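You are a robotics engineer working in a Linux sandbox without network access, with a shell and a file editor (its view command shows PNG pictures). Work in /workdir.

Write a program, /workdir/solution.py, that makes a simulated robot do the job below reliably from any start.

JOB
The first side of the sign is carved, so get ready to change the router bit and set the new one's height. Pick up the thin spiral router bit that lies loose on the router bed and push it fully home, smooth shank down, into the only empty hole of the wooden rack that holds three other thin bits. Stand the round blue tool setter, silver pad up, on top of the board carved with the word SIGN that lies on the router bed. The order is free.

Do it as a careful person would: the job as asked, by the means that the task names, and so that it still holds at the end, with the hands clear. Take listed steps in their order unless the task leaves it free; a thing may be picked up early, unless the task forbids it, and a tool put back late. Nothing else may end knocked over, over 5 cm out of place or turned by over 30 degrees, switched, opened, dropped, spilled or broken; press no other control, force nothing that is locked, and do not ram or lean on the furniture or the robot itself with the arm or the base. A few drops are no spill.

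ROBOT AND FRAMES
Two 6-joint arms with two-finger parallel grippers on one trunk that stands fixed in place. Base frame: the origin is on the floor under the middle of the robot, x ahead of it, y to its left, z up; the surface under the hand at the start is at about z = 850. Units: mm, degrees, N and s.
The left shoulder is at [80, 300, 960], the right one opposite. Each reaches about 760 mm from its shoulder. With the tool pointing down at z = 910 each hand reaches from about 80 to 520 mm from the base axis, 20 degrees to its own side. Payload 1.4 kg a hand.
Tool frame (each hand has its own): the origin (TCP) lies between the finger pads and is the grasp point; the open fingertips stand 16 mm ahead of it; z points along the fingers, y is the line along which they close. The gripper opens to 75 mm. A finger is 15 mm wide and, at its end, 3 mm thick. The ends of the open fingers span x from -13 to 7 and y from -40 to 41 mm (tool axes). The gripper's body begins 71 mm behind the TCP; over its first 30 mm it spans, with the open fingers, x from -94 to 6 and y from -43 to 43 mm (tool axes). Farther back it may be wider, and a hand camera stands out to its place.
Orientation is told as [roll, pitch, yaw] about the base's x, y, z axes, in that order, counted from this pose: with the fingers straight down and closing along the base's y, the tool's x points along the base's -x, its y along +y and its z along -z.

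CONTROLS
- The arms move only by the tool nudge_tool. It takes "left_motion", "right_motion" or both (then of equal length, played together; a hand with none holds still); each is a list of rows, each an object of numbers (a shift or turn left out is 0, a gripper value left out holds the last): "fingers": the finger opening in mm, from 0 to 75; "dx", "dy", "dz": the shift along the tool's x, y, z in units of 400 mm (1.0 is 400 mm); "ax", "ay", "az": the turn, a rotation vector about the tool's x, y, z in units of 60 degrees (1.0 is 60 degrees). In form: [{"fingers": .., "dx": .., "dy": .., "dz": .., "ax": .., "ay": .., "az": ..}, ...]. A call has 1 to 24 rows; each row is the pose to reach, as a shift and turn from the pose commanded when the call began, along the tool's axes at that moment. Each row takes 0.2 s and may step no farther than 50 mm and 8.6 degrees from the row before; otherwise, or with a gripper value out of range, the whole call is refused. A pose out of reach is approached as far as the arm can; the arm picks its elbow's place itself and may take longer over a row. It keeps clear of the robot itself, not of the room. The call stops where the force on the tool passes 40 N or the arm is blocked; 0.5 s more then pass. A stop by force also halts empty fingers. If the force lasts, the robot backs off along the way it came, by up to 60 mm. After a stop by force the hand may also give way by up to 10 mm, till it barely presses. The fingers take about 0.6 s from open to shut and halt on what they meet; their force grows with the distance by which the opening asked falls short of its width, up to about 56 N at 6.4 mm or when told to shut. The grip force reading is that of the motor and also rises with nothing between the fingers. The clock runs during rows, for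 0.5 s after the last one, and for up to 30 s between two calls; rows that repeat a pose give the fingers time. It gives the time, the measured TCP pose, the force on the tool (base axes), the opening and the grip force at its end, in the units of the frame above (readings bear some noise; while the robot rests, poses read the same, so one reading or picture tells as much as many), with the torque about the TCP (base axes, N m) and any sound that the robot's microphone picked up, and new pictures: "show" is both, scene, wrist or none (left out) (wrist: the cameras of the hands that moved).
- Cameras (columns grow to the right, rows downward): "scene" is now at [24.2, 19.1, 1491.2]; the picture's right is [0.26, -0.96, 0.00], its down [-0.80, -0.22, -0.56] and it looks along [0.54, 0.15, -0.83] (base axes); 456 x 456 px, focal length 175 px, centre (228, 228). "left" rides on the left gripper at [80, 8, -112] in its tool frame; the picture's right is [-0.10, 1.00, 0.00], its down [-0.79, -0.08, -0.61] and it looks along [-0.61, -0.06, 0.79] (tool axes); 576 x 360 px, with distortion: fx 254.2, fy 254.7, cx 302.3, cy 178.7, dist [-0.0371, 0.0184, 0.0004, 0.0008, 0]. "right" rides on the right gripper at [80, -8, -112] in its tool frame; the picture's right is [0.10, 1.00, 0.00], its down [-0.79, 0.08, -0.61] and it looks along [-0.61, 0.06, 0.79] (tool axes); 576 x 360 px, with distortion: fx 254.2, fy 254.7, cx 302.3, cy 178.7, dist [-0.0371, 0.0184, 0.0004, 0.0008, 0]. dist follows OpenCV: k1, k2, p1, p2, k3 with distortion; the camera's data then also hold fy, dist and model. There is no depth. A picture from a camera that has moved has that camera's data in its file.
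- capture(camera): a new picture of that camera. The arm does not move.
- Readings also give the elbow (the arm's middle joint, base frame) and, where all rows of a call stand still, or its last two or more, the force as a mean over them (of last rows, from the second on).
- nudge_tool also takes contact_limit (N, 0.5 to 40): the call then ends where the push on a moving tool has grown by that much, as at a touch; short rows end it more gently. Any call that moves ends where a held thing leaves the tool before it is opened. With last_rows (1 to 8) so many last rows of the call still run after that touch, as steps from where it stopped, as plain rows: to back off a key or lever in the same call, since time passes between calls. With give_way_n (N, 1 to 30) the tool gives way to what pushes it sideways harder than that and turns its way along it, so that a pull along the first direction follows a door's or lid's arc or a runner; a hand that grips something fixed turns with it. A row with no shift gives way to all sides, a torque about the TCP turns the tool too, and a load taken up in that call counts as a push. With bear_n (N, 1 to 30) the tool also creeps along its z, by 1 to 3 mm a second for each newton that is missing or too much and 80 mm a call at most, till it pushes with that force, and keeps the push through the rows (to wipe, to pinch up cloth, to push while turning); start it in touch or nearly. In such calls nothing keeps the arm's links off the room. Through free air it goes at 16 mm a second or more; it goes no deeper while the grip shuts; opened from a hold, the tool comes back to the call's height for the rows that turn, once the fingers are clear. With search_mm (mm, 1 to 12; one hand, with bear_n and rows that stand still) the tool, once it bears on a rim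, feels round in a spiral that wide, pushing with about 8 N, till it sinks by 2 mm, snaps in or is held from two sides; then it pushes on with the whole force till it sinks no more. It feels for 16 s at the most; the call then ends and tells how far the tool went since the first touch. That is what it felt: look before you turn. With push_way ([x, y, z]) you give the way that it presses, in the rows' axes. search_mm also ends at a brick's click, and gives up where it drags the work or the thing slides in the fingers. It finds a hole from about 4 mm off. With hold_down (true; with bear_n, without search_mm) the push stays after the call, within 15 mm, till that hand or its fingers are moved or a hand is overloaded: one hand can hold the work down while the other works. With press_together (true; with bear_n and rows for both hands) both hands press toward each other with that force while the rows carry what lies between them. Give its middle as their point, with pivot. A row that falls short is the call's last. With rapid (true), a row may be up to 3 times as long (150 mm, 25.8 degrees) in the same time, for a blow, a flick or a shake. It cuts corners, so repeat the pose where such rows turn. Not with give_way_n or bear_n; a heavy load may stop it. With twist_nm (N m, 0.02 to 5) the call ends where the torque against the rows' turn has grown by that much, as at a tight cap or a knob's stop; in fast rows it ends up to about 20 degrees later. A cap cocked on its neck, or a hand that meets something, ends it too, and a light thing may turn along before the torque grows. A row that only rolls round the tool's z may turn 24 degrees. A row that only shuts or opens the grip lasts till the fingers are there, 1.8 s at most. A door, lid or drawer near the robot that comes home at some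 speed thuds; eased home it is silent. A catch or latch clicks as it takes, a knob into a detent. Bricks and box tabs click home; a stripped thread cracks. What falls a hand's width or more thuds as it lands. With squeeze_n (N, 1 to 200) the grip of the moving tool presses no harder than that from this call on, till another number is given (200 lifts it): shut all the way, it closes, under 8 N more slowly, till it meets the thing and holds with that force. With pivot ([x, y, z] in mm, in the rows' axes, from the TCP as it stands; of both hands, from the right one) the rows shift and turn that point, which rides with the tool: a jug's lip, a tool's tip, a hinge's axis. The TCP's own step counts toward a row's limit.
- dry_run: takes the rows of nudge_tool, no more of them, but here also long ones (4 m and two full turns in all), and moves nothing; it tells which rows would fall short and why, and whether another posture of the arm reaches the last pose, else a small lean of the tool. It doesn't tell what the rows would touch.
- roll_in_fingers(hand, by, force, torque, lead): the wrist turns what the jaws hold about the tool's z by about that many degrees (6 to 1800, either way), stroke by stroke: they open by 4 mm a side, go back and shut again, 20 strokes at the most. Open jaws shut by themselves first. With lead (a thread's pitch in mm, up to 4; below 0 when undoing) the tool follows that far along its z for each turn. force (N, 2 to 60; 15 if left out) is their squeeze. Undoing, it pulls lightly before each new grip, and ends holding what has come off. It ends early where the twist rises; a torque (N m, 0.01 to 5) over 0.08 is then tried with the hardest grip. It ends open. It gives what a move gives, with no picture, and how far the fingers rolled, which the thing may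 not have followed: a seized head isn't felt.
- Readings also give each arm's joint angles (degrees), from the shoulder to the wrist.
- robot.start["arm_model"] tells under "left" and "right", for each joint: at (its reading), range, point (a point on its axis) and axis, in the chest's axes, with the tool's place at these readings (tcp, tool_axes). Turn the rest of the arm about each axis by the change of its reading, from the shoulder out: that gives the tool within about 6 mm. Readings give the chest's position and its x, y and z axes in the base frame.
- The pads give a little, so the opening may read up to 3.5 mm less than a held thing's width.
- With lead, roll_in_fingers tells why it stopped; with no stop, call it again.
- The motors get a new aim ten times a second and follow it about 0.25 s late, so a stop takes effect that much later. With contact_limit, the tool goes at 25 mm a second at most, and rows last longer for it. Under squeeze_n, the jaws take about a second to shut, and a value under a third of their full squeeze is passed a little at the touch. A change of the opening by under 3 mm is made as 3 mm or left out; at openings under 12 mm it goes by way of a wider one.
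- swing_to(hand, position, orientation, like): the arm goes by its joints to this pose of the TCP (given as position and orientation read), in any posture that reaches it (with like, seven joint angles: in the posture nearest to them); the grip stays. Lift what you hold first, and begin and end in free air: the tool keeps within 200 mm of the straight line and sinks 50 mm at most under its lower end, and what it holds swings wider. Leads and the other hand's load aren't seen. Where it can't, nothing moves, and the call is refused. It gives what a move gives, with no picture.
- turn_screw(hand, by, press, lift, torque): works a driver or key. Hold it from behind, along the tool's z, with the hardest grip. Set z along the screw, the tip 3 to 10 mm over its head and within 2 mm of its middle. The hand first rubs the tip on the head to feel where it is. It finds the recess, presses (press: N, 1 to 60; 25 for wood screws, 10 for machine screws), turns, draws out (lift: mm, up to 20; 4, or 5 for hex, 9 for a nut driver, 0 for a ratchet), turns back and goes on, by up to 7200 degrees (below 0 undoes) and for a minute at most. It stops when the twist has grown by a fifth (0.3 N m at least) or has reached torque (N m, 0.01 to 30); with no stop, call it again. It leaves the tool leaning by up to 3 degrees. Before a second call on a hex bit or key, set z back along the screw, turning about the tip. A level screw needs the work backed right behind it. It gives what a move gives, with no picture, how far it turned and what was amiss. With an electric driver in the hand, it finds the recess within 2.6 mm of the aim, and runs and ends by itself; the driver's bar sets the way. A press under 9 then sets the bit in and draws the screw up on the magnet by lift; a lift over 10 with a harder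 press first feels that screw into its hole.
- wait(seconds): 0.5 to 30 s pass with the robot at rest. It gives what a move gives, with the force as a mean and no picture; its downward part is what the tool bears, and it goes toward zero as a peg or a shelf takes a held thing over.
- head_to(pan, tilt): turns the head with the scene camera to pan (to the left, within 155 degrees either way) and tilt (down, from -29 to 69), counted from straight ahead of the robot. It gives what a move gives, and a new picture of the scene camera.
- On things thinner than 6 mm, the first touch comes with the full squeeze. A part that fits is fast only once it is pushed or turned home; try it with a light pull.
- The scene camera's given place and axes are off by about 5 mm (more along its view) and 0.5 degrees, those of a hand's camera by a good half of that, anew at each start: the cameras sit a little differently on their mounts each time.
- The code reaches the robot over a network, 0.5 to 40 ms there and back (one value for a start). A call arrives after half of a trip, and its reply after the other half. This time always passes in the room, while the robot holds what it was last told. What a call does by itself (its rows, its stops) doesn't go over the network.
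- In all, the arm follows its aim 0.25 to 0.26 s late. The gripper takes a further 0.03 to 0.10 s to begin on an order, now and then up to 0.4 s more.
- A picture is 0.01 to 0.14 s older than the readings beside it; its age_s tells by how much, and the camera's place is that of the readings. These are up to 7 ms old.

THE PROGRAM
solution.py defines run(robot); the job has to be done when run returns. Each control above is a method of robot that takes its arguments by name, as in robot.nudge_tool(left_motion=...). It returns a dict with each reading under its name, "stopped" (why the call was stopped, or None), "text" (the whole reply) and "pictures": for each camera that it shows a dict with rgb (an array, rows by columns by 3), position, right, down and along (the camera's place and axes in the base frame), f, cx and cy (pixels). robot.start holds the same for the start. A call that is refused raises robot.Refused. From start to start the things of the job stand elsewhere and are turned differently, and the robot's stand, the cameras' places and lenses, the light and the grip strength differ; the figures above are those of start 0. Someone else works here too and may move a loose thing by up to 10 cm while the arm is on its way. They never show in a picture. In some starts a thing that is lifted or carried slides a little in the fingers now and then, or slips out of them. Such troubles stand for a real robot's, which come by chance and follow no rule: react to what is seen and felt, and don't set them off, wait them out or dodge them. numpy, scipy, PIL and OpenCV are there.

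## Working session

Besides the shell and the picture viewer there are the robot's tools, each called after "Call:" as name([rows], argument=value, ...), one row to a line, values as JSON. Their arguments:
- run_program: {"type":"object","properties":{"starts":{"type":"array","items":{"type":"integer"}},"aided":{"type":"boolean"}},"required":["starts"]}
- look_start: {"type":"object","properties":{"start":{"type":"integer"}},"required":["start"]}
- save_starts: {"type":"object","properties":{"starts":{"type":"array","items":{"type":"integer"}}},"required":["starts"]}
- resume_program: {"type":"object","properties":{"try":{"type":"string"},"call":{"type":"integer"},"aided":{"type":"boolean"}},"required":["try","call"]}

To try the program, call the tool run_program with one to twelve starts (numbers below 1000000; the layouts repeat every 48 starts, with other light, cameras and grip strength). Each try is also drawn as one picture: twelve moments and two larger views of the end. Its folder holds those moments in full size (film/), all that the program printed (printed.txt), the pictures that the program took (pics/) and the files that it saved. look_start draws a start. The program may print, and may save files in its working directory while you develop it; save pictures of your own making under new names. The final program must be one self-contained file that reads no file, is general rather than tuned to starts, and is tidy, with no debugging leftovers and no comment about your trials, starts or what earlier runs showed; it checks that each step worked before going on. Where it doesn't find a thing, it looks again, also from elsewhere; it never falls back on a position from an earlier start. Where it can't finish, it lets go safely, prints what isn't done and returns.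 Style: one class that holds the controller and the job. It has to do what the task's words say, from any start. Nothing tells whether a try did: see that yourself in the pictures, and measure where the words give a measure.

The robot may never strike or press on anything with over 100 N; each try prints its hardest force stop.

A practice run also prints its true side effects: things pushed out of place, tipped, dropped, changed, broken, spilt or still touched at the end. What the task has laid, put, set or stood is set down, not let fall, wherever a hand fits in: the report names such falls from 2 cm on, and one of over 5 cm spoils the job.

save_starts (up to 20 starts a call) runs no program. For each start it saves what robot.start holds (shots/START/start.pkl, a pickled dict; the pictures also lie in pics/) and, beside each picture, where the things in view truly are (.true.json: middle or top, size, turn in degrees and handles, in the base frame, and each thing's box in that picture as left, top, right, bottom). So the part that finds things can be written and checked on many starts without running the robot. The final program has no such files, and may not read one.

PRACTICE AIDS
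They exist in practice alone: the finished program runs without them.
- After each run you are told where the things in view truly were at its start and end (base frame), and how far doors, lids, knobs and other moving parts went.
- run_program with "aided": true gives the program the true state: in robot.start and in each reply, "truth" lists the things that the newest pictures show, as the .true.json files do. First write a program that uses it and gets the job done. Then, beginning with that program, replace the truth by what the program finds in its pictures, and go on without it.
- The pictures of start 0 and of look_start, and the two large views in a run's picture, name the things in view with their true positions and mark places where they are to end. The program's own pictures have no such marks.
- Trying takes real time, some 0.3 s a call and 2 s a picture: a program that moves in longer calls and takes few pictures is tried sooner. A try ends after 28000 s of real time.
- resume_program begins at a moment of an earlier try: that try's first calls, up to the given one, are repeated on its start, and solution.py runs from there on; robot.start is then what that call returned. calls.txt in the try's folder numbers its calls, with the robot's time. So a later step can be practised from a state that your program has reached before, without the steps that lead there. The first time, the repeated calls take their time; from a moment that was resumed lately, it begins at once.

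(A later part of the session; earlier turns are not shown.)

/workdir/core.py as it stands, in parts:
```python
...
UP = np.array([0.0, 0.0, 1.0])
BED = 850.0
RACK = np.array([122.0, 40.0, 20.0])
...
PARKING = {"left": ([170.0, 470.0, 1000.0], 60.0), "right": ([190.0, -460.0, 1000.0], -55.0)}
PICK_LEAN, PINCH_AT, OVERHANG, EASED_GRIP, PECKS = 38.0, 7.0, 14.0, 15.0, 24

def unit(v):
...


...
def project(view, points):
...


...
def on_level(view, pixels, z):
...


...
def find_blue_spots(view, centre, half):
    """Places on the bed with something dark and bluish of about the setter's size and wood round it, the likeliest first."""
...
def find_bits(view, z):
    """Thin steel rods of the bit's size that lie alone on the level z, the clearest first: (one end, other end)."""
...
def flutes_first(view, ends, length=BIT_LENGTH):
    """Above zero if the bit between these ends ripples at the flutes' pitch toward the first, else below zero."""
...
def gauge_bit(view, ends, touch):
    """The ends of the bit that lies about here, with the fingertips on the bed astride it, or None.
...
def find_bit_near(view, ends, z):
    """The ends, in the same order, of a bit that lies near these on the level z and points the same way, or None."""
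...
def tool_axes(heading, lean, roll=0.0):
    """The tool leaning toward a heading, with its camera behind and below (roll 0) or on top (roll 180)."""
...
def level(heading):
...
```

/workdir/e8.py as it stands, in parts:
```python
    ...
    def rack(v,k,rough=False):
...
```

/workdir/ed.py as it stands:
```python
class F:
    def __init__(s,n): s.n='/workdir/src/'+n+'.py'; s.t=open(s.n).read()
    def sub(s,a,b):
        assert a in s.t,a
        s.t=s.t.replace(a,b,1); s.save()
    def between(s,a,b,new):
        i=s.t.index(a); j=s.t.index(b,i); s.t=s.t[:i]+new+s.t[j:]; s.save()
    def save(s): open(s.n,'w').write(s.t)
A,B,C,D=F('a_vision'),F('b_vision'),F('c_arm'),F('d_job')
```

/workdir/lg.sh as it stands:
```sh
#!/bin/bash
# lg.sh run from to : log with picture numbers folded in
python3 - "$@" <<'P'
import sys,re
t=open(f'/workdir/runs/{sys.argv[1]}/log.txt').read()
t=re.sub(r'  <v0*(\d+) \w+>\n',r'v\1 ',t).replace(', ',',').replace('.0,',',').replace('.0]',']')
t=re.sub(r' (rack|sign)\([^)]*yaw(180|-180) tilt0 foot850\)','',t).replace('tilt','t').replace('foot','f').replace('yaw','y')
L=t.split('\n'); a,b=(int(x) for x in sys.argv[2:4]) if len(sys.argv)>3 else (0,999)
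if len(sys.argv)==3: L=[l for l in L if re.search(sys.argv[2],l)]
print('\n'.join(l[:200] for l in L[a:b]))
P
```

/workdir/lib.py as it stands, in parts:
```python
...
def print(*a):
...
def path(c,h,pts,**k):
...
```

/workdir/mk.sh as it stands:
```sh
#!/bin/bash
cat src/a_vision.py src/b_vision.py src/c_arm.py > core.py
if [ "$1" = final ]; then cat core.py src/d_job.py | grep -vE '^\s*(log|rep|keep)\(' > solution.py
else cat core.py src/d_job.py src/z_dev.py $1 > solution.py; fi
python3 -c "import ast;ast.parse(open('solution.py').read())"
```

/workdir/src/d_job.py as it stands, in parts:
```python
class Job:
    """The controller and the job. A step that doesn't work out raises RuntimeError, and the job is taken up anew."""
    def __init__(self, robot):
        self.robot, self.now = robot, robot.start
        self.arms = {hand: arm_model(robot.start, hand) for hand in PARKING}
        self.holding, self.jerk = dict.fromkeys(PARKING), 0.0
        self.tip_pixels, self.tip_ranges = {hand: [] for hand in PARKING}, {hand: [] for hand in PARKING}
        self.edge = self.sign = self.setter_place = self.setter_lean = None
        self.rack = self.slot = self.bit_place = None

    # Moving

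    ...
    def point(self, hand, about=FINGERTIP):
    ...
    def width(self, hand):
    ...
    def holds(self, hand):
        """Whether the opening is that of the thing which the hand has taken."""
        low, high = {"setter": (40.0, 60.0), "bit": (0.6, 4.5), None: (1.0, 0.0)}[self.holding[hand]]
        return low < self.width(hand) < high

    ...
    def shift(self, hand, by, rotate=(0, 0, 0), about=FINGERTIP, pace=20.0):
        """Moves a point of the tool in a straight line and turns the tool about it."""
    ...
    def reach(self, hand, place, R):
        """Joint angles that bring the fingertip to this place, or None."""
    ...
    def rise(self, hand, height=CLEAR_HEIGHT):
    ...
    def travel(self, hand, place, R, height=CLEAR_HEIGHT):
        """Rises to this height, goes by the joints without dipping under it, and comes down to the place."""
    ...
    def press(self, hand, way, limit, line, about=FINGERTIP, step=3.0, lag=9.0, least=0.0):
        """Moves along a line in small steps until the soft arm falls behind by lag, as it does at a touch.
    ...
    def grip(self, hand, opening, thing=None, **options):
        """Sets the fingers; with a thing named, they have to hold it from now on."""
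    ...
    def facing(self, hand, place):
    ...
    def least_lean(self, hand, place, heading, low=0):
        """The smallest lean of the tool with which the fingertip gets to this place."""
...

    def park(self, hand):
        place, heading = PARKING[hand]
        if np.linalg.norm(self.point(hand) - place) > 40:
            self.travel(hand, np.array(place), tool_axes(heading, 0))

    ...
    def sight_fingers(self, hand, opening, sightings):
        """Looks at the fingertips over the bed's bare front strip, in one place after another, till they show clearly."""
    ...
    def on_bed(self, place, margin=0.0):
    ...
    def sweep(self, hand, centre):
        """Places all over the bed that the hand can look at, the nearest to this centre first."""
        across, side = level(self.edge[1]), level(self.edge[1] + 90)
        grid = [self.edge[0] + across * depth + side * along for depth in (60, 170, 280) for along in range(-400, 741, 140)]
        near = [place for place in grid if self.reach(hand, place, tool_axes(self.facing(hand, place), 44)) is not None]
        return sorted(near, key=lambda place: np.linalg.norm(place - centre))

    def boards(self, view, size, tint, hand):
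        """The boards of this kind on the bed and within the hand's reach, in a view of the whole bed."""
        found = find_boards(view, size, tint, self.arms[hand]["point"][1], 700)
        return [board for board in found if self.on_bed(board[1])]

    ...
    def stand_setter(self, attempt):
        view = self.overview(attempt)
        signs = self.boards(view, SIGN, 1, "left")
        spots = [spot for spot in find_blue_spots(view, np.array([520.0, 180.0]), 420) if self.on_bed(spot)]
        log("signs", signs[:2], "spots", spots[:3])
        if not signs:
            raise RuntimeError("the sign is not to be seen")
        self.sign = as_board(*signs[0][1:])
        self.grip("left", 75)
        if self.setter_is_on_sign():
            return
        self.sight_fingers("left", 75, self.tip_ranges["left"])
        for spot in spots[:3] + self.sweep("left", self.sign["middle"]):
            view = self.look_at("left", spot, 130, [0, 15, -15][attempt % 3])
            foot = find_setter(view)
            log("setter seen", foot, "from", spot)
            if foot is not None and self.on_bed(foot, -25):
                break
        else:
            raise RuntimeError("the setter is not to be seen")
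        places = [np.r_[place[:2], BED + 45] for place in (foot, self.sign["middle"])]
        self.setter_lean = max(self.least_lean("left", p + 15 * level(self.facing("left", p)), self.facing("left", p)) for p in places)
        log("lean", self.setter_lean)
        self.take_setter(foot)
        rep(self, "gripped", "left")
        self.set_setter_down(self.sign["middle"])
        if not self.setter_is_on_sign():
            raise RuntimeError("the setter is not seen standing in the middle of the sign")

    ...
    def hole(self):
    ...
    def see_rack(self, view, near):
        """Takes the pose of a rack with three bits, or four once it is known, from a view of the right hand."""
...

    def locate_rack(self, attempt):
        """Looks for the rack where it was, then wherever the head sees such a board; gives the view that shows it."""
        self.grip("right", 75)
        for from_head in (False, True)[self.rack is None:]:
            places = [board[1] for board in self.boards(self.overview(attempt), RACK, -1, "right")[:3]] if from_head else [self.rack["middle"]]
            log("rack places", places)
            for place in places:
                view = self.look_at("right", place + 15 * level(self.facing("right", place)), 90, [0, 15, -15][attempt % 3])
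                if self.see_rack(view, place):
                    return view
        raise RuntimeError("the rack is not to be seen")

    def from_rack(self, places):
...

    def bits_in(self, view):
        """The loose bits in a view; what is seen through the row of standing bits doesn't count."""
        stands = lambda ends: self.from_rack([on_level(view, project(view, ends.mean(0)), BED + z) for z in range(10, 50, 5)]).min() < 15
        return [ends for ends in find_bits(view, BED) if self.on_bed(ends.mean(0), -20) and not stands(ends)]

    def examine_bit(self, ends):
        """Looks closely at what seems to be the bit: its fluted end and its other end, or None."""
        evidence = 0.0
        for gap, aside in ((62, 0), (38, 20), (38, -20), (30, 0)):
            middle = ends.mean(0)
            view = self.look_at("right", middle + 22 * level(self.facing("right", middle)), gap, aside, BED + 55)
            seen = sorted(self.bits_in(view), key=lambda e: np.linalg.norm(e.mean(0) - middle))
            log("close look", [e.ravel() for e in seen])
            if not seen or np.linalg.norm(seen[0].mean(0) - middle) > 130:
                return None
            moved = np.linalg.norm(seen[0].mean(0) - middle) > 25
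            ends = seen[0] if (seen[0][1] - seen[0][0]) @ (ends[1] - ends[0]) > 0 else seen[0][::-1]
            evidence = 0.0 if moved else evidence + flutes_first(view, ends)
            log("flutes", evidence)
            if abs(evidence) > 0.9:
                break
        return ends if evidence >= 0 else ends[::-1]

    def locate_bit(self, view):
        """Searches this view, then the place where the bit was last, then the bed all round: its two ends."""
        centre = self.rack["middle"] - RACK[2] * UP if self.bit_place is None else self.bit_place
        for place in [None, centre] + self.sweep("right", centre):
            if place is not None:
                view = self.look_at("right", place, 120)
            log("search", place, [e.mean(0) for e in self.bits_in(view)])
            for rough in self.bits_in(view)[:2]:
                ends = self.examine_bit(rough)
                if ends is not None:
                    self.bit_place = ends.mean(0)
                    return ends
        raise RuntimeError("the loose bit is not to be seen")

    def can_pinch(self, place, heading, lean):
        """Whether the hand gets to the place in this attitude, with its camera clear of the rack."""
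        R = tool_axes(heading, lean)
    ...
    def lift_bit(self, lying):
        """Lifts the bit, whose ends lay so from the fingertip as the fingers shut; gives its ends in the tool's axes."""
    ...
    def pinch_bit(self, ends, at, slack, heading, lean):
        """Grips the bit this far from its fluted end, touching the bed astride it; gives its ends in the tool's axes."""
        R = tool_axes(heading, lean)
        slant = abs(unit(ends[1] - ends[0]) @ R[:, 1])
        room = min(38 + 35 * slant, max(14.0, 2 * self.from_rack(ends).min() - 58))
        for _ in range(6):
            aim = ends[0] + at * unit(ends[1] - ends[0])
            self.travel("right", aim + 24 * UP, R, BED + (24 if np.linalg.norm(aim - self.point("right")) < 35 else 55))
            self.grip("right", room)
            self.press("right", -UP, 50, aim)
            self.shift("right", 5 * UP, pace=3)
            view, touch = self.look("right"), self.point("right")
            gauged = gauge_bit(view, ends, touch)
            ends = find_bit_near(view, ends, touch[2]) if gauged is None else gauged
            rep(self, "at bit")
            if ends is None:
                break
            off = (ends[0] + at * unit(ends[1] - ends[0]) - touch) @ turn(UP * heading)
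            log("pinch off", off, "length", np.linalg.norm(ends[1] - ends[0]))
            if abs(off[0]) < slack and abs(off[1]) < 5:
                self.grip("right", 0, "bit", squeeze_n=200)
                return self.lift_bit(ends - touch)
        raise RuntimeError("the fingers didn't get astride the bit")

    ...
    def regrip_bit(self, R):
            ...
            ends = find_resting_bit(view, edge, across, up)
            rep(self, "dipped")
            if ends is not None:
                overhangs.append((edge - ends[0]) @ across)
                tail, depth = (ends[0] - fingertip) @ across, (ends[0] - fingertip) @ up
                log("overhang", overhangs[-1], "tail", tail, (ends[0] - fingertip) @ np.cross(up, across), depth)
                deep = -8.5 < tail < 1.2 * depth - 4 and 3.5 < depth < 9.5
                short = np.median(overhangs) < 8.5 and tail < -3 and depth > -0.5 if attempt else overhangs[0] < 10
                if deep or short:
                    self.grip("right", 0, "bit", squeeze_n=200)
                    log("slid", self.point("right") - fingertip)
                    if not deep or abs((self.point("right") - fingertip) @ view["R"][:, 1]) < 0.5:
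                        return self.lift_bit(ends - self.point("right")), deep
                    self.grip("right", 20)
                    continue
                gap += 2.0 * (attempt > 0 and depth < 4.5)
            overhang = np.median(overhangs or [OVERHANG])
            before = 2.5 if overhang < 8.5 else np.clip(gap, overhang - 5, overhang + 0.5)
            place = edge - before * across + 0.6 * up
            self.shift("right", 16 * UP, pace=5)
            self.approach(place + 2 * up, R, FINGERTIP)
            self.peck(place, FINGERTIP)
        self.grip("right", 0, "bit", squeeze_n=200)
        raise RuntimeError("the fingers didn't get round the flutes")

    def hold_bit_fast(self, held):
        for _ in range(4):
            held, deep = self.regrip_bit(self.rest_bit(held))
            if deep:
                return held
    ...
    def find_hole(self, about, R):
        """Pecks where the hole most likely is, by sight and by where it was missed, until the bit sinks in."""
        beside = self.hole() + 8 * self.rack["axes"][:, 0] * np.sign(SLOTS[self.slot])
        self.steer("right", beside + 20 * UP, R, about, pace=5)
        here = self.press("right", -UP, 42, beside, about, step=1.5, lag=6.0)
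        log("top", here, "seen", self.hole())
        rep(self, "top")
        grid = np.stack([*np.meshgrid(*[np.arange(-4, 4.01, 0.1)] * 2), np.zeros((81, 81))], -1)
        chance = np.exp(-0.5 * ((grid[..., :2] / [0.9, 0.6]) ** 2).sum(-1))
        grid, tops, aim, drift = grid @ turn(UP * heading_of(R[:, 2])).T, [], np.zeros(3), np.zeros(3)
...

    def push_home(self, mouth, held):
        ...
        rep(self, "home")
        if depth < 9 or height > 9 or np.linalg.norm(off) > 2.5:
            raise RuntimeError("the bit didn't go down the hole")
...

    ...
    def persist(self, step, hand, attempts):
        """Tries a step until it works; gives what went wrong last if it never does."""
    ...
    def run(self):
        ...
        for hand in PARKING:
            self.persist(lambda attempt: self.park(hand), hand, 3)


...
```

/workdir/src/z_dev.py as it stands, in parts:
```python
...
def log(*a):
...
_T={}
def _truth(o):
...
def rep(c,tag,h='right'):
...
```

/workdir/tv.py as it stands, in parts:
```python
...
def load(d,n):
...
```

```bash
cd /workdir && python3 sm.py 043 | cut -c1-420; python3 dips.py 043 | cut -c1-330; for s in 19 42 34 5 44 45; do ./lg.sh 043_start$s 'over setter|\] end ' | cut -c1-150 | sed "s/^/$s /"; done
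```

```text
043_start5 p | rest 11.8/14 h2.2/2 | oh 13.6/14 tail -9.7,1.6 | oh 14.3/14 tail -2.0,4.5 | slid 1.2,-0.2 | IN#4 at 0.9,0.2 h-1.0 | d16.7 (0.2,-0.6) | height 23.0 | [309s] [582, -279, 873, -179, 180] [582, -321, 179]
043_start19 p | p | rest 11.8/10 h2.3/4 | oh 9.5/10 tail -2.2,1.1 | slid 0.3,-0.4 | rest 11.5/12 h2.8/3 | oh 12.1/12 tail -2.6,1.1 | oh 12.2/12 tail -0.6,5.7 | slid 0.1,-1.1 | oh 10.4/12 tail 1.0,6.1 | slid -0.1,-0.5 | IN#6 at -0.4,-0.1 h-4.3 | d17.0 (0.2,0.1) | height 24.0 | [354s] [480, -280, 873, -178, 180] [480, -321, -180]
043_start34 p | p | rest 14.1/14 h2.9/2 | oh 14.7/14 tail -8.2,1.1 | oh 14.3/14 tail -3.6,5.6 | slid 0.2,0.2 | IN#1 at -0.2,-0.5 h16.7 | d17.6 (2.2,-1.3) | !!the bit didn't go down the hole | !!a place is out of the right hand's sight | p | p | rest 14.0/14 h2.1/2 | oh 14.4/14 tail -7.7,1.5 | oh 13.7/14 tail -5.9,6.0 | slid -0.1,-0.1 | IN#2 at -1.0,0.6 h-2.5 | d16.8 (-0.1,0.2) | height 23.0 | [488s] [630, -229, 873, 
043_start42 p | p | rest 13.7/16 h2.0/2 | oh 15.7/16 tail -9.5,1.7 | oh 14.8/16 tail -2.4,5.7 | slid -0.2,-0.6 | oh 14.3/16 tail -1.6,6.1 | slid 0.5,-0.3 | IN#2 at 0.8,0.3 h-0.7 | d16.8 (0.3,-0.5) | height 24.0 | [274s] [482, -229, 873, -126, 179] [481, -271, 179]
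043_start44 p | p | rest 11.5/12 h2.0/3 | oh 10.9/11 tail -5.0,1.4 | oh 10.0/11 tail -1.4,5.9 | slid 0.0,-1.2 | oh 11.1/11 tail -0.0,6.0 | slid 0.1,-0.8 | oh 10.9/11 tail 0.0,6.6 | slid -0.3,-0.2 | IN#3 at -0.8,0.3 h0.5 | d16.4 (0.0,-0.3) | height 24.0 | [300s] [456, -194, 927, -173, 177] [480, -271, -180]
043_start45 p | p | rest 12.0/10 h2.2/2 | oh 11.0/10 tail -7.5,3.4 | oh 8.0/10 tail 4.5,5.1 | oh 10.8/10 tail -2.6,6.0 | slid -0.1,-1.1 | oh 9.9/10 tail 0.8,6.5 | slid 0.0,-0.1 | IN#9 at -0.2,0.3 h-2.1 | d16.5 (0.1,0.2) | height 24.0 | [447s] [529, -229, 873, -173, 177] [530, -271, -179]
043_5 146.4 | pin7.6 rest 11.8/14 h2.2/2 ; oh13.6/14 gap3.9 h1.6 push0 ; oh14.3/14 gap12.3 h4.5 push0
043_19 141.6 | pin5.6 rest 11.8/10 h2.3/4 ; oh9.5/10 gap7.3 h1.1 push0 | pin3.0 rest 11.5/12 h2.8/3 ; oh12.1/12 gap9.5 h1.1 push0 ; oh12.2/12 gap11.6 h5.7 push0 ; oh10.4/12 gap11.4 h6.1 push0
043_34 138.9 | pin7.1 rest 14.1/14 h2.9/2 ; oh14.7/14 gap6.4 h1.1 push0 ; oh14.3/14 gap10.7 h5.6 push0
043_42 148.8 | pin7.1 rest 13.7/16 h2.0/2 ; oh15.7/16 gap6.2 h1.7 push0 ; oh14.8/16 gap12.4 h5.7 push0 ; oh14.3/16 gap12.7 h6.1 push0
043_44 146.4 | pin7.5 rest 11.5/12 h2.0/3 ; oh10.9/11 gap5.9 h1.4 push0 ; oh10.0/11 gap8.5 h5.9 push0 ; oh11.1/11 gap11.1 h6.0 push0 ; oh10.9/11 gap10.9 h6.6 push0
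043_45 146.4 | pin7.3 rest 12.0/10 h2.2/2 ; oh11.0/10 gap3.5 h3.4 push0 ; oh8.0/10 gap12.5 h5.1 push0 ; oh10.8/10 gap8.3 h6.0 push0 ; oh9.9/10 gap10.7 h6.5 push0
19 v5 over setter [474.8,45.5,847.3] from [474.1,43.7,843]
19  [354s] end ft [478.8,-307.9,960.7] [0.5,-9,-1.6] w 74.9  bit(480,-280,873 y-178 t180 f854)
42 v4 over setter [378,245.2,844.9] from [378.6,243.6,840.9]
42  [274s] end ft [483.7,-272.1,963.8] [0.5,-9.5,3.5] w 74.8  bit(482,-229,873 y-126 t179 f854) rack(481,-271,860 y179 t0 f850)
34 v5 over setter [511.5,119.1,843.6] from [506.9,117.1,839.8]
34  [488s] end ft [598.4,-256.4,949.1] [0,-29.4,-11.4] w 74.7  bit(630,-229,873 y-171 t180 f854)
5 v5 over setter [626.8,139.3,857.9] from [598.1,96.6,855.8]
5 v6 over setter [630.7,140.4,857.4] from [626.8,139.3,857.9]
5  [309s] end ft [564.4,-318.5,952.8] [0.4,-20.8,-2.3] w 74.7  bit(582,-279,873 y-179 t180 f854) rack(582,-321,860 y179 t0 f850)
44 v5 over setter [482.5,106.4,844.6] from [481.9,110.7,843.6]
44  [300s] end ft [484.3,-262.8,965.2] [0.3,-9.2,5.4] w 74.8  bit(456,-194,927 y-173 t177 f907)
45 v7 over setter [609.9,141.4,852] from [612.2,143.3,850.1]
45  [447s] end ft [529.9,-274.6,961.9] [0.4,-15.9,2.9] w 74.5  bit(529,-229,873 y-173 t177 f854) rack(530,-271,860 y-179 t0 f850)
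```

```bash
cd /workdir && ./lg.sh 043_start34 '.' | grep -v refit | awk '/racking/&&!s{s=1} s' | cut -c1-190 | head -42
```

```text
racking [15.081,-54] 49.077
 [204s] over rack ft [609.9,-194.2,950] [-0.3,49.2,125.6] w 1.5  bit(609,-196,931 y-168 t178 f912)
v21 rack [[629.7,-261.9,879.2],[0.39,0.56,0.6,-0.08],[0.7,0.7,0.67,0.57],-0.042]
t [1.38,-2.41,0.04]
 [207s] square ft [630.3,-222.9,948.5] [0.4,49.8,126.2] w 1.5  bit(629,-222,929 y-167 t178 f910)
t [0.5,-1.4,0.01]
 [209s] square ft [631,-229.7,920.9] [-1.3,49.8,125.1] w 1.5  bit(629,-228,900 y-167 t179 f881)
   press 1.5 [0.1,-0.2,3.7,0.2,-0.1,1.5,-0,-0.1]
top [630.2,-216.5,891.6] seen [629,-224.8,878.4]
 [218s] top ft [631.7,-221.3,925.8] [-4.2,50,123.1] w 1.5  bit(631,-222,906 y-167 t178 f887)
peck 0 off [3.91,2.52,0.2] aim [0,-0,0] z 891.601 height 16.696 drift [0,0,0]
   steps [1.8,1,-0,0.6,2.3,-0.3,1.5,0.6,0.4]
   landed [-0.19,-0.52,-4.37]
 [235s]    ft [627.5,-224.4,921.5] [-4.5,50.1,122.5] w 1.5  bit(627,-224,901 y-167 t178 f882)
   press 2.0 [2,-0,-0,1.3,1.2,4.1,2,0.2,-0,2.2,0.5,-0.4,0.1,0.1,0]
depth 17.554 [2.22,-1.33,0.04] 14.426 [5,3.9,2.1]
 [249s] home ft [628,-224.7,908.4] [-7.8,52,119.6] w 1.5  bit(628,-225,889 y-167 t176 f870)
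TROUBLE the bit didn't go down the hole
 [249s] trouble ft [628,-224.7,908.4] [-7.8,52,119.6] w 1.5  bit(628,-225,889 y-167 t176 f870)
   press 3.0 [3.3,2.2,3.6,5.7,6.3,7.4,3.6,2.5,2.9,3.1,2.8,2.4,3.7,2.6,2.9,1.9,0.5,0.4,0.1,0.5,0.1]
 [283s] laid ft [529.5,-219.2,884.5] [0.8,-38,9.5] w 15.9  bit(546,-219,851 y100 t90 f849)
rack places [[628.1,-264.8,876.7]]
range 0.634 143.712
v26 rack [[635.3,-270.3,872.5],[0.48,0.6,0.62,0],[0.76,0.72,0.7,0.55],-0.046]
search None [[754.8,-17.6,851.6]]
TROUBLE a place is out of the right hand's sight
 [293s] trouble ft [598.7,-277.9,953.1] [0.2,-29.5,18.7] w 0.0  bit(546,-219,851 y100 t90 f849)
rack places [[635.3,-270.3,872.5]]
range 0.645 152.561
v27 rack [[634.8,-269.5,875.4],[0.52,0.61,0.62,-0.01],[0.7,0.75,0.74,0.59],-0.054]
search None []
v28 search [535.5,-219.5,855.2] [[554.6,-217.8,851.6]]
v29 close look [[535.9,-219.9,851.6,573.7,-212.9,851.6]]
flutes 0.772
v30 close look [[534.9,-219.6,851.6,572.6,-212,851.6]]
flutes 1.429
   press 3.0 [1.4,1.7,0.4,3.8,2.1,2.9,3.2,3.5,2.3,2.5,0.8,0.4,0.1]
v31  [327s] at bit ft [542.2,-218.3,854.9] [0.4,-39.2,11] w 37.7  bit(546,-219,851 y100 t90 f849)
pinch off [-5.45,0.76,1.78] length 37.904
   press 3.0 [0.1,2.9,1.2,0.7,1.8,3.1,1.3,2.6,3.2,1.9,4.6,3.6,1.4,0.3,0.2]
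v32  [346s] at bit ft [536.8,-218.4,855.1] [-0.1,-39.2,11.3] w 38.1  bit(546,-219,851 y100 t90 f849)
pinch off [-0.03,1.23,1.6] length 37.996
```

```bash
cd /workdir && cat > mv.py <<'EOF'
import glob,re,sys,pickle,numpy as np
for pre in sys.argv[1:]:
  for d in sorted(glob.glob(f'runs/{pre}*')):
    first={};mv={}
    t=open(d+'/log.txt').read()
    out=''
    try: T0=pickle.load(open(d+'/v001.pkl','rb'))['truth']
    except: continue
    m=re.search(r'at bit.*?bit\((-?\d+),(-?\d+),\d+ yaw(-?\d+)',t); r=T0.get('bit rack')
    if m and r:
        dx=np.array([int(m.group(1)),int(m.group(2))])-(np.array(r['centre'][:2])+[-11,140])
        if np.abs(dx).max()>6: out+=f' BIT moved {dx} yaw {m.group(3)}'
    m=re.search(r'touch ft.*?setter\((-?\d+),(-?\d+)',t); r=T0.get('tool setter')
    if m and r:
        dx=np.array([int(m.group(1)),int(m.group(2))])-np.array(r['centre'][:2])
        if np.abs(dx).max()>12: out+=f' setter moved {dx}'
    print(d[5:].replace('start',''),'whole' if m else 'bit',out,'|',end=' ') if out or 0 else print(d[5:].replace('start',''),'W' if m else 'b','-|',end=' ')
EOF
python3 mv.py 03 04
```

```text
030_10 W -| 030_11 W -| 030_12 W -| 030_13 whole  setter moved [-20. -76.] | 030_14 whole  setter moved [-69. -50.] | 030_17 W -| 030_43 whole  BIT moved [-55.  71.] yaw -116 | 030_6 whole  BIT moved [ 2. 80.] yaw 85 | 031_12 bit  BIT moved [-60. -49.] yaw 107 | 031_6 b -| 032_6 bit  BIT moved [-39.  84.] yaw 55 | 033_12 bit  BIT moved [10. 56.] yaw -98 | 033_3 b -| 033_34 b -| 033_6 bit  BIT moved [ 6. 94.] yaw -90 | 034_12 b -| 034_3 b -| 034_34 b -| 034_6 b -| 035_12 b -| 035_15 b -| 035_16 b -| 035_18 b -| 035_19 b -| 035_22 b -| 035_34 b -| 035_5 b -| 036_18 bit  BIT moved [ 43. -44.] yaw 95 | 036_19 bit  BIT moved [-2. 86.] yaw 69 | 036_20 bit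  BIT moved [ 3. 66.] yaw -92 | 036_21 b -| 036_34 b -| 036_5 b -| 037_19 bit  BIT moved [ 48. -71.] yaw -69 | 037_21 b -| 037_34 b -| 037_5 b -| 038_19 W -| 038_23 whole  setter moved [96. -5.] | 038_24 whole  setter moved [-12. -49.] | 038_25 W -| 038_26 whole  setter moved [-47.  52.] | 038_27 W -| 039_10 W -| 039_25 W -| 039_27 W -| 039_28 W -| 039_30 whole  setter moved [ 72. -38.] | 039_31 W -| 040_32 W -| 040_33 W -| 040_36 W -| 040_37 whole  setter moved [ 30. -93.] | 040_38 whole  setter moved [ 75. -10.] | 040_39 whole  setter moved [-20. -85.] | 040_40 whole  setter moved [ 38. -80.] | 040_41 whole  setter moved [ 11. -80.] | 041_19 b -| 041_23 b -| 041_26 bit  BIT moved [-38.  46.] yaw 84 | 041_30 b -| 041_38 bit  BIT moved [77. 22.] yaw -96 | 041_39 bit  BIT moved [-41. -57.] yaw -75 | 042_19 bit  BIT moved [53. 78.] yaw -130 | 042_25 b -| 042_30 b -| 042_33 b -| 042_39 b -| 042_42 b -| 043_19 W -| 043_34 W -| 043_42 W -| 043_44 whole  setter moved [45. 23.] | 043_45 W -| 043_5 whole  setter moved [39. 44.] | 
```

```bash
cd /workdir && for s in 43 6 13; do grep -nE 'touch ft|at bit' runs/030_start$s/log.txt | cut -c1-60 | head -3; done; ls runs | sed 's/_.*//' | sort -u | tr '\n' ' '; python3 mv.py 01 02 | tr '|' '\n' | grep -c ' W -'; python3 mv.py 01 02 | tr '|' '\n' | grep moved | tr '\n' '|'
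```

```text
17: [35s] touch ft [480.9, 48.9, 848.2] [-0.1, -18.1, -32.4]
38: [96s] at bit ft [563.0, -178.9, 854.5] [0.1, -38.5, 1.7]
53: [129s] at bit ft [506.8, -100.2, 855.1] [1.2, -39.2, -24
19: [40s] touch ft [524.2, 104.1, 851.4] [0.0, -18.8, -24.0]
43: [105s] at bit ft [471.1, -82.1, 861.5] [0.8, -39.3, -8.9
47: [122s] at bit ft [450.2, -84.9, 860.8] [0.7, -38.8, -8.5
20: [41s] touch ft [421.6, 121.4, 850.8] [0.3, -27.0, -27.7]
42: [81s] touch ft [411.1, 130.8, 851.0] [0.0, -27.1, -27.5]
63: [139s] at bit ft [526.7, -125.4, 862.9] [0.7, -39.7, 5.0
002 005 006 007 008 009 010 011 012 013 014 015 016 017 018 019 020 021 022 023 024 025 026 027 028 029 030 031 032 033 034 035 036 037 038 039 040 041 042 043 7
 020_22 whole  setter moved [ 19. -92.] | 020_3 whole  setter moved [-61. -54.] | 021_3 whole  setter moved [77. 12.] | 022_0 whole  BIT moved [ 98. -23.] yaw -75 | 022_3 whole  setter moved [ -5. -73.] | 029_1 whole  setter moved [-23. -91.] | 029_2 whole  setter moved [ 88. -46.] | 029_4 whole  setter moved [-65. -23.] |
```

```bash
cd /workdir && for f in $(grep -l "the bit is not in the fingers" runs/0[234]*/log.txt); do echo "$f: $(grep -B12 -A1 'the bit is not in the fingers' $f | grep -E '^ \[' | tail -2 | sed -E 's/\[-?[0-9.]+, -?[0-9.]+, -?[0-9.]+\] w/w/; s/rack\(.*//' | tr '\n' ' ' | cut -c1-220)"; done; echo; grep -l "the setter is not in the fingers" runs/0[234]*/log.txt | sed 's/runs.//; s/.log.txt//' | tr '\n' ' '
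```

```text
runs/035_start15/log.txt:  [52s] at bit ft [458.4, -185.1, 843.9] w 38.1  bit(469,-180,852 yaw90 tilt90 foot850)   [53s] trouble ft [464.6, -187.1, 843.2] w 0.0  bit(476,-177,851 yaw73 tilt90 foot849)  
runs/036_start19/log.txt:  [1364s] trouble ft [405.2, -220.7, 866.8] w 4.0  bit(414,-221,852 yaw121 tilt90 foot849)   [1370s] trouble ft [418.7, -209.2, 891.2] w 0.0  bit(413,-222,851 yaw114 tilt90 foot849)  
runs/039_start30/log.txt:  [222s] at bit ft [453.6, -169.7, 864.2] w 38.0  bit(469,-180,852 yaw90 tilt90 foot850)   [224s] trouble ft [459.5, -166.8, 865.8] w 0.0  bit(469,-178,851 yaw94 tilt90 foot849)  
runs/042_start30/log.txt:  [80s] at bit ft [453.8, -167.5, 864.4] w 38.0  bit(469,-180,852 yaw90 tilt90 foot850)   [82s] trouble ft [457.5, -162.8, 866.2] w 0.0  bit(471,-173,851 yaw86 tilt90 foot849)  
```

```bash
cd /workdir && grep -h TROUBLE runs/0[234]*/log.txt | sed -E 's/[0-9.]+/N/g' | sort | uniq -c | sort -rn | cut -c1-150; for f in $(grep -l "right arm stopped" runs/0[234]*/log.txt); do echo "$f: $(grep -B12 -A1 'right arm stopped' $f | grep -E '^ \[' | tail -2 | sed -E 's/\[-?[0-9.]+, -?[0-9.]+, -?[0-9.]+\] w/w/; s/rack\(.*//' | tr '\n' ' ' | cut -c1-220)"; done;  grep -l "left arm stopped" runs/0[234]*/log.txt | sed 's/runs.//; s/.log.txt//' | tr '\n' ' '
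```

```text
     32 TROUBLE the fingers didn't get astride the bit
     31 TROUBLE the fingers didn't get round the flutes
     28 TROUBLE the loose bit is not to be seen
     21 TROUBLE the fingers didn't get round the setter
     16 TROUBLE the rack is not seen under the bit
     13 TROUBLE the left arm stopped: stopped in row N (left hand): the held thing left the tool; the commanded pose is now the measured one
      9 TROUBLE the bit didn't find the hole
      9 TROUBLE a place is out of the right hand's reach
      8 TROUBLE a place is out of the left hand's reach
      5 TROUBLE the right hand met nothing where it felt for it
      5 TROUBLE the right arm stopped: stopped in row N (right hand): the held thing left the tool; the commanded pose is now the measured one
      5 TROUBLE the bit lies where the hand can't take it
      4 TROUBLE the bit is not in the fingers
      4 TROUBLE the bit didn't come to lie against the bed's front face
      4 TROUBLE a place is out of the right hand's sight
      3 TROUBLE the setter is not to be seen
      3 TROUBLE the right arm stopped: stopped in row N (right hand): the force on the tool passed its limit at N N (the readings are from after the s
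      3 TROUBLE the bit doesn't stand out of the fingers as far as it should
      2 TROUBLE the bit is not seen fully home in the rack
      2 TROUBLE the bit didn't go down the hole
      1 TROUBLE the setter is not seen standing in the middle of the sign
      1 TROUBLE the hole is out of the right hand's reach
      1 TROUBLE the hand doesn't see the sign
      1 TROUBLE the bit is not seen between the fingers
runs/023_start3/log.txt:  [205s] at edge ft [270.4, -220.0, 853.8] w 1.9  bit(268,-215,843 yaw67 tilt178 foot824)   [212s] trouble ft [290.3, -219.4, 855.4] w 0.0  bit(130,-249,65 yaw157 tilt67 foot56)  
runs/024_start3/log.txt:  [321s]  pitch ft [258.0, -223.8, 849.4] w 1.8  bit(258,-219,850 yaw109 tilt147 foot833)   [327s] trouble ft [279.1, -213.4, 863.0] w 0.0  bit(-419,-380,91 yaw76 tilt62 foot80)  
runs/026_start3/log.txt:  [229s] at bit ft [330.2, -221.6, 842.6] w 25.9  bit(336,-217,851 yaw107 tilt90 foot849)   [230s] trouble ft [333.6, -220.8, 843.1] w 7.4  bit(340,-216,851 yaw106 tilt90 foot849)  
runs/028_start34/log.txt:  [1078s]    ft [665.4, -250.3, 902.9] w 1.5  bit(665,-249,887 yaw-126 tilt150 foot870)   [1106s] trouble ft [665.9, -249.5, 891.1] w 0.0  bit(668,-255,871 yaw39 tilt90 foot869)  
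runs/030_start12/log.txt:  [520s]    ft [481.7, -275.7, 894.4] w 1.1  bit(477,-273,887 yaw-139 tilt149 foot870)   [544s] trouble ft [482.5, -276.7, 886.6] w 0.0  bit(480,-275,871 yaw-150 tilt90 foot869)  
runs/030_start6/log.txt:  [546s]    ft [471.4, -279.7, 896.0] w 1.3  bit(478,-272,887 yaw-173 tilt147 foot870)   [566s] trouble ft [472.1, -281.1, 895.5] w 0.0  bit(479,-275,871 yaw-149 tilt90 foot869)  
runs/033_start3/log.txt:  [274s] at bit ft [330.2, -223.2, 842.5] w 37.8  bit(338,-217,851 yaw108 tilt90 foot849)   [275s] trouble ft [334.1, -223.1, 842.9] w 8.3  bit(340,-217,851 yaw110 tilt90 foot849)  
runs/036_start19/log.txt:  [1363s] at bit ft [398.5, -211.5, 865.0] w 37.8  bit(409,-214,851 yaw101 tilt90 foot849)   [1364s] trouble ft [405.2, -220.7, 866.8] w 4.0  bit(414,-221,852 yaw121 tilt90 foot849)  
020_start0 020_start3 023_start3 029_start1 029_start9 030_start10 030_start12 030_start13 038_start26 039_start30 040_start33 040_start38 
```

```bash
cd /workdir && rm -rf old/src_43 && cp -r src old/src_43 && cat > /tmp/e.py <<'EOF'
import sys; sys.path.insert(0,'/workdir')
from ed import *
# reach filter
D.sub('''    def park(self, hand):''','''    def within_reach(self, hand, place):
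        heading = self.facing(hand, place)
        return self.reach(hand, place - 30 * level(heading), tool_axes(heading, 44)) is not None

    def park(self, hand):''')
D.sub('''        near = [place for place in grid if self.reach(hand, place, tool_axes(self.facing(hand, place), 44)) is not None]
        return sorted(near, key=lambda place: np.linalg.norm(place - centre))
''','''        return sorted((place for place in grid if self.within_reach(hand, place)), key=lambda place: np.linalg.norm(place - centre))
''')
D.sub('''        return [board for board in found if self.on_bed(board[1])]''','''        return [board for board in found if self.on_bed(board[1]) and self.within_reach(hand, board[1])]''')
D.sub('''        spots = [spot for spot in find_blue_spots(view, np.array([520.0, 180.0]), 420) if self.on_bed(spot)]''',
'''        spots = find_blue_spots(view, np.array([520.0, 180.0]), 420)
        spots = [spot for spot in spots if self.on_bed(spot) and self.within_reach("left", spot)]''')
D.between('''    def bits_in(self, view):''','''    def examine_bit(''','''    def bits_in(self, view):
        """The loose bits within reach in a view; what is seen through the row of standing bits doesn't count."""
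        found = []
        for ends in find_bits(view, BED):
            middle = ends.mean(0)
            sight = [on_level(view, project(view, middle), BED + z) for z in range(10, 50, 5)]
            if self.on_bed(middle, -20) and self.from_rack(sight).min() > 15 and self.within_reach("right", middle):
                found.append(ends)
        return found

    def make_room(self, view, ends):
        """If a finger doesn't fit between this bit and the rack, draws the rack's free end a little away, once only."""
        if self.rack_drawn or self.from_rack(ends).min() > 70:
            return
        self.see_rack(view, self.rack["middle"])
        log("room", self.from_rack(np.linspace(*ends, 5)).min())
        if self.from_rack(np.linspace(*ends, 5)).min() < RACK[1] / 2 + 14:
            self.draw_rack(24 * unit((self.hole() - ends.mean(0)) * [1, 1, 0]))

    def draw_rack(self, by):
        """Slides the rack's free end over the bed with the shut fingertips pressed on its top."""
        self.locate_rack()
        self.grip("right", 0)
        heading = self.facing("right", self.hole())
        R = tool_axes(heading, self.least_lean("right", self.hole() + 30 * level(heading), heading))
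        self.travel("right", self.hole() + 30 * UP, R, BED + 60)
        start, self.rack_drawn = self.press("right", -UP, 55, self.hole()), True
        rep(self, "on rack")
        for _ in range(int(np.linalg.norm(by) / 2)):
            if (self.point("right") - start - by) @ by < 0:
                self.shift("right", 4 * unit(by), pace=2)
        rep(self, "drawn")
        self.shift("right", 45 * UP, pace=8)
        self.rack["middle"] += by
        self.locate_rack()
        self.grip("right", 0)
        rep(self, "after drawing")

''')
D.sub('''        self.rack = self.slot = self.bit_place = None
''','''        self.rack = self.slot = self.bit_place = None
        self.rack_drawn = False
''')
D.sub('''    def locate_rack(self, attempt):''','''    def locate_rack(self, attempt=0):''')
D.sub('''            evidence = 0.0 if moved else evidence + flutes_first(view, ends)
''','''            evidence = 0.0 if moved else evidence + flutes_first(view, ends)
            self.make_room(view, ends)
''')
D.sub('''                ends = self.examine_bit(rough)
''','''                self.make_room(view, rough)
                ends = self.examine_bit(rough)
''')
D.between('''            gauged = gauge_bit(view, ends, touch)''','''            off = (ends[0] + at''','''            gauged = gauge_bit(view, ends, touch)
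            rep(self, "at bit")
            if gauged is None:
                ends = find_bit_near(view, ends, touch[2])
                again = None if ends is None else self.examine_bit(ends)
                log("found near", ends, again)
                if again is None or (again[1] - again[0]) @ (ends[1] - ends[0]) < 0:
                    break
                continue
            ends = gauged
''')
# regrip: fingers that shut on nothing
D.between('''                if deep or short:''','''            overhang = np.median(''','''                gap += 2.0 * (attempt > 0 and depth < 4.5)
                if deep or short:
                    self.grip("right", 0, squeeze_n=200)
                    slid = abs((self.point("right") - fingertip) @ view["R"][:, 1])
                    caught = self.width("right") > WIDTHS["bit"][0]
                    log("slid", self.point("right") - fingertip, caught)
                    if caught and (slid < 0.5 or not deep):
                        self.holding["right"] = "bit"
                        return self.lift_bit(ends - self.point("right")), deep
                    self.grip("right", 20)
                    if caught:
                        continue
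                    gap -= 3.0
''')
D.sub('''        low, high = {"setter": (40.0, 60.0), "bit": (0.6, 4.5), None: (1.0, 0.0)}[self.holding[hand]]
        return low < self.width(hand) < high''','''        thing = self.holding[hand]
        return thing is not None and WIDTHS[thing][0] < self.width(hand) < WIDTHS[thing][1]''')
A.sub('''PICK_LEAN, PINCH_AT''','''WIDTHS = {"setter": (40.0, 60.0), "bit": (0.6, 4.5)}
PICK_LEAN, PINCH_AT''')
D.sub('''beside, about, step=1.5, lag=6.0)''','''beside, about, step=1.5, lag=8.0, least=9.0)''')
D.sub('''        if depth < 9 or height > 9''','''        if depth < 12 or height > 9''')
D.sub('''            self.persist(lambda attempt: self.park(hand), hand, 3)''','''            self.persist(lambda attempt: self.rise(hand, BED + 140), hand, 3)''')
EOF
python3 /tmp/e.py; cat > src/x_near.py <<'EOF'
Job.stand_setter=lambda self,attempt:None
_p=Job.persist
Job.persist=lambda self,step,hand,attempts:_p(self,step,hand,min(attempts,4))
_rb=Job.rack_bit
def _near(self,attempt):
    if not hasattr(self,'_set'):
        self._set=True
        self.locate_rack(0); self.sight_fingers("right", 75, self.tip_ranges["right"]); self.sight_fingers("right", 0, self.tip_pixels["right"])
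        _truth(self.now); r0=np.array(_T['bit rack']['centre'],float)
        k=int(abs(_T['tool setter']['centre'][0])+abs(_T['tool setter']['centre'][1]))%3
        log('CASE',k)
        for by in [[(0,40,0),(0,38,0)],[(34,45,0),(4,45,0)],[(-30,40,0),(-6,48,0)]][k]:
            self.draw_rack(np.array(by,float))
        self.rack_drawn=False; self.rack=self.slot=None
    _rb(self,attempt)
Job.rack_bit=_near
EOF
./mk.sh src/only_bit.py
```

```text
(no output)
```

Call:
run_program(starts=[42,19], aided=true)

```text
start 42: the program ran to its end; ended at 329 s after 302 calls; force stops 0; side effects: none; picture: runs/044_start42/film.png
truly, at the start (base frame, mm): spiral router bit middle [469.0, -130.0, 852.0], turned 90.0 degrees; front bit rack hole top [480.0, -228.0, 854.0], turned 180.0 degrees; tool setter middle [377.0, 244.0, 858.0], turned -100.0 degrees; carved sign middle [438.0, 453.0, 856.0], turned 153.0 degrees; tool setter pad middle [377.0, 244.0, 868.0], slid to -0.0 (shut 0.0, open 3.0); fine router bit middle [480.0, -312.0, 873.0], turned 180.0 degrees; ball-nose router bit middle [480.0, -284.0, 873.0], turned 180.0 degrees; bit rack middle [480.0, -270.0, 860.0], turned 180.0 degrees; engraving router bit middle [480.0, -256.0, 873.0], turned 180.0 degrees; down jog key middle [616.0, -458.0, 903.0], slid to -0.0 (shut 0.0, open 3.0); hold-down clamp middle [661.0, 221.0, 860.0], turned 91.0 degrees; right jog key middle [645.0, -430.0, 903.0], slid to -0.0 (shut 0.0, open 3.0); collet spanner middle [673.0, -298.0, 852.0], turned 0.0 degrees; back jog key middle [670.0, -403.0, 903.0], slid to -0.0 (shut 0.0, open 3.0); locating pin middle [610.0, -75.0, 876.0], turned -90.0 degrees; up jog key middle [672.0, -458.0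, 903.0], slid to -0.0 (shut 0.0, open 3.0)
truly, at the end (base frame, mm): spiral router bit middle [478.0, -230.0, 873.0], turned 99.0 degrees; front bit rack hole top [477.0, -230.0, 854.0], turned -179.0 degrees; tool setter middle [377.0, 244.0, 858.0], turned -100.0 degrees; carved sign middle [438.0, 453.0, 856.0], turned 153.0 degrees; engraving router bit middle [478.0, -258.0, 873.0], turned -179.0 degrees; ball-nose router bit middle [479.0, -286.0, 873.0], turned -179.0 degrees; fine router bit middle [480.0, -314.0, 873.0], turned -179.0 degrees; bit rack middle [478.0, -272.0, 860.0], turned -179.0 degrees; forward jog key middle [620.0, -403.0, 903.0], slid to -0.0 (shut 0.0, open 3.0); down jog key middle [616.0, -458.0, 903.0], slid to -0.0 (shut 0.0, open 3.0); right jog key middle [645.0, -430.0, 903.0], slid to -0.0 (shut 0.0, open 3.0); collet spanner middle [673.0, -298.0, 852.0], turned 0.0 degrees; locating pin middle [610.0, -75.0, 876.0], turned -90.0 degrees; locating pin middle [640.0, -75.0, 876.0], turned -90.0 degrees; up jog key middle [672.0, -458.0, 903.0], slid to -0.0 (shut 0.0, open 3.0); program dial middle [635.0, -515.0, 909.0], turned to 180.0 degrees (shut 0.0, open 180.0)
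truly, parts that move: tool setter pad slides from 0 (shut) to 3 (open) mm: -0 at the start, -0 to -0 on the way, -0 at the end; down jog key slides from 0 (shut) to 3 (open) mm: -0 at the start, -0 to -0 on the way, -0 at the end; right jog key slides from 0 (shut) to 3 (open) mm: -0 at the start, -0 to -0 on the way, -0 at the end; back jog key slides from 0 (shut) to 3 (open) mm: -0 at the start, -0 to -0 on the way, -0 at the end; up jog key slides from 0 (shut) to 3 (open) mm: -0 at the start, -0 to -0 on the way, -0 at the end; home key slides from 0 (shut) to 3 (open) mm: -0 at the start, -0 to -0 on the way, -0 at the end; program dial turns from 0 (shut) to 180 (open) degrees: 180 at the start, 180 to 180 on the way, 180 at the end; forward jog key slides from 0 (shut) to 3 (open) mm: -0 at the start, -0 to -0 on the way, -0 at the end

start 19: the program ran to its end; ended at 385 s after 364 calls; force stops 0; side effects: none; picture: runs/044_start19/film.png
truly, at the start (base frame, mm): spiral router bit middle [469.0, -180.0, 852.0], turned 90.0 degrees; front bit rack hole top [480.0, -278.0, 854.0], turned 180.0 degrees; tool setter middle [476.0, 45.0, 858.0], turned 101.0 degrees; carved sign middle [433.0, 386.0, 856.0], turned -175.0 degrees; engraving router bit middle [480.0, -306.0, 873.0], turned 180.0 degrees; bit rack middle [480.0, -320.0, 860.0], turned 180.0 degrees; ball-nose router bit middle [480.0, -334.0, 873.0], turned 180.0 degrees; tool setter pad middle [476.0, 45.0, 868.0], slid to -0.0 (shut 0.0, open 3.0); forward jog key middle [620.0, -453.0, 903.0], slid to -0.0 (shut 0.0, open 3.0); locating pin middle [610.0, -125.0, 876.0], turned -90.0 degrees; collet spanner middle [673.0, -348.0, 852.0], turned 0.0 degrees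; hold-down clamp middle [661.0, 171.0, 860.0], turned 91.0 degrees; locating pin middle [640.0, -125.0, 876.0], turned -90.0 degrees; down jog key middle [616.0, -508.0, 903.0], slid to -0.0 (shut 0.0, open 3.0); pin block middle [655.0, -125.0, 860.0], turned -90.0 degrees; locating pin middle [670.0, -125.0, 876.0], turned -90.0 degrees
truly, at the end (base frame, mm): spiral router bit middle [477.0, -281.0, 873.0], turned -178.0 degrees; front bit rack hole top [477.0, -281.0, 854.0], turned -178.0 degrees; tool setter middle [476.0, 45.0, 858.0], turned 101.0 degrees; carved sign middle [433.0, 386.0, 856.0], turned -175.0 degrees; engraving router bit middle [478.0, -309.0, 873.0], turned -178.0 degrees; ball-nose router bit middle [479.0, -337.0, 873.0], turned -178.0 degrees; bit rack middle [478.0, -323.0, 860.0], turned -178.0 degrees; fine router bit middle [480.0, -365.0, 873.0], turned -178.0 degrees; locating pin middle [610.0, -125.0, 876.0], turned -90.0 degrees; collet spanner middle [673.0, -348.0, 852.0], turned 0.0 degrees; locating pin middle [640.0, -125.0, 876.0], turned -90.0 degrees; pin block middle [655.0, -125.0, 860.0], turned -90.0 degrees; locating pin middle [670.0, -125.0, 876.0], turned -90.0 degrees; program dial middle [635.0, -565.0, 909.0], turned to 180.0 degrees (shut 0.0, open 180.0); locating pin middle [700.0, -125.0, 876.0], turned -90.0 degrees; marker pen middle [744.0, -228.0, 859.0], turned -84.0 degrees
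truly, parts that move: tool setter pad slides from 0 (shut) to 3 (open) mm: -0 at the start, -0 to -0 on the way, -0 at the end; forward jog key slides from 0 (shut) to 3 (open) mm: -0 at the start, -0 to -0 on the way, -0 at the end; down jog key slides from 0 (shut) to 3 (open) mm: -0 at the start, -0 to -0 on the way, -0 at the end; home key slides from 0 (shut) to 3 (open) mm: -0 at the start, -0 to -0 on the way, -0 at the end; program dial turns from 0 (shut) to 180 (open) degrees: 180 at the start, 180 to 180 on the way, 180 at the end; left jog key slides from 0 (shut) to 3 (open) mm: -0 at the start, -0 to -0 on the way, -0 at the end; right jog key slides from 0 (shut) to 3 (open) mm: -0 at the start, -0 to -0 on the way, -0 at the end; back jog key slides from 0 (shut) to 3 (open) mm: -0 at the start, -0 to -0 on the way, -0 at the end
```

```bash
cd /workdir && python3 sm.py 044 | cut -c1-420; for s in 42 19; do ./lg.sh 044_start$s 'search|close look|flutes|room|on rack|drawn|after draw|at bit|found near|pinch off|plain|TROUBLE|laid' | cut -c1-170 | head -34; done
```

```text
044_start19 p | p | p | rest 12.0/11 h2.8/4 | oh 9.1/11 tail -5.7,-0.0 | slid -0.1,-0.2 | rest 11.8/13 h3.0/2 | oh 11.7/13 tail -5.4,-1.1 | oh 10.8/13 tail 0.9,5.4 | slid -0.1,-0.9 | oh 11.8/13 tail -0.9,7.1 | slid -0.0,0.0 | IN#10 at 0.0,-0.7 h-1.9 | d17.0 (0.1,-0.1) | height 25.0 | [384s] [476, -281, 873, -178, 176] [478, -323, -178]
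044_start42 p | p | rest 14.7/13 h2.9/2 | oh 12.8/13 tail -5.8,2.5 | oh 13.4/13 tail -3.8,4.6 | slid -0.2,-0.7 | oh 11.8/13 tail -1.6,5.6 | slid 0.3,-0.3 | IN#5 at 0.1,0.2 h-3.9 | d16.5 (-0.0,0.0) | height 24.0 | [327s] [478, -230, 873, 99, 180] [478, -272, -179]
v3 search None [[466.2,-135.7,851.6]]
v4 close look [[450.9,-132.6,851.6,488.3,-133.8,851.6]]
flutes 0.494
v5 close look [[491.1,-167.9,851.6,528.7,-163.8,851.6]]
room 63.89
flutes 0.0
v6 close look [[519.6,-201.8,851.6,550.1,-180.8,851.6],[593.1,-100.4,851.6,592.2,-61.7,851.6]]
room 50.636
flutes 0.0
v7 close look [[520,-200,851.6,550.5,-179.4,851.6]]
room 52.043
flutes 1.46
plain grasp 12 0 0
v8  [59s] at bit ft [536.2,-189.4,850.1] [-0.2,-12.7,34] w 38.1  bit(534,-189,851 y-55 t90 f849)
pinch off [-0.77,1.32,1.65] length 37.025
 [96s] laid ft [354.8,-225,880.6] [-0.2,0.7,15.1] w 16.0  bit(360,-222,851 y-74 t90 f849)
v9 search None [[357.8,-225,851.6]]
v10 close look [[341.4,-229.7,851.6,377.3,-220.2,851.6]]
flutes 1.153
v11  [120s] at bit ft [348.9,-228,846.8] [-0.1,-38.9,14.7] w 37.8  bit(360,-222,851 y-74 t90 f849)
pinch off [0.93,0.79,1.55] length 37.892
v3 search None [[472.1,-187.1,851.6]]
v4 close look [[466.2,-179.6,851.6,505.2,-176.3,851.6]]
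flutes 1.164
v5  [44s] at bit ft [474.2,-178.9,864.5] [0.5,-40,4.2] w 38.0  bit(469,-180,852 y90 t90 f850)
pinch off [-17.85,5.99,1.02] length 38.261
v6  [63s] at bit ft [455.8,-174.1,864.4] [0.7,-39.8,4.4] w 38.0  bit(469,-180,852 y90 t90 f850)
pinch off [2.5,1.68,1.71] length 38.214
v7  [80s] at bit ft [458.6,-172.5,863.9] [0.1,-38.8,4.8] w 38.0  bit(469,-180,852 y90 t90 f850)
pinch off [-0.53,0.78,1.58] length 38.264
```

```bash
cd /workdir && ./mk.sh src/x_near.py && python3 -c "
for s,(x,y) in {42:(377,244),19:(476,45),39:(342,134),25:(507,122),33:(346,100),30:(504,187),34:(512,120),5:(585,99),44:(434,81),45:(607,145)}.items(): print(s,(x+y)%3,end=' | ')"
```

```text
42 0 | 19 2 | 39 2 | 25 2 | 33 2 | 30 1 | 34 2 | 5 0 | 44 2 | 45 2 | 
```

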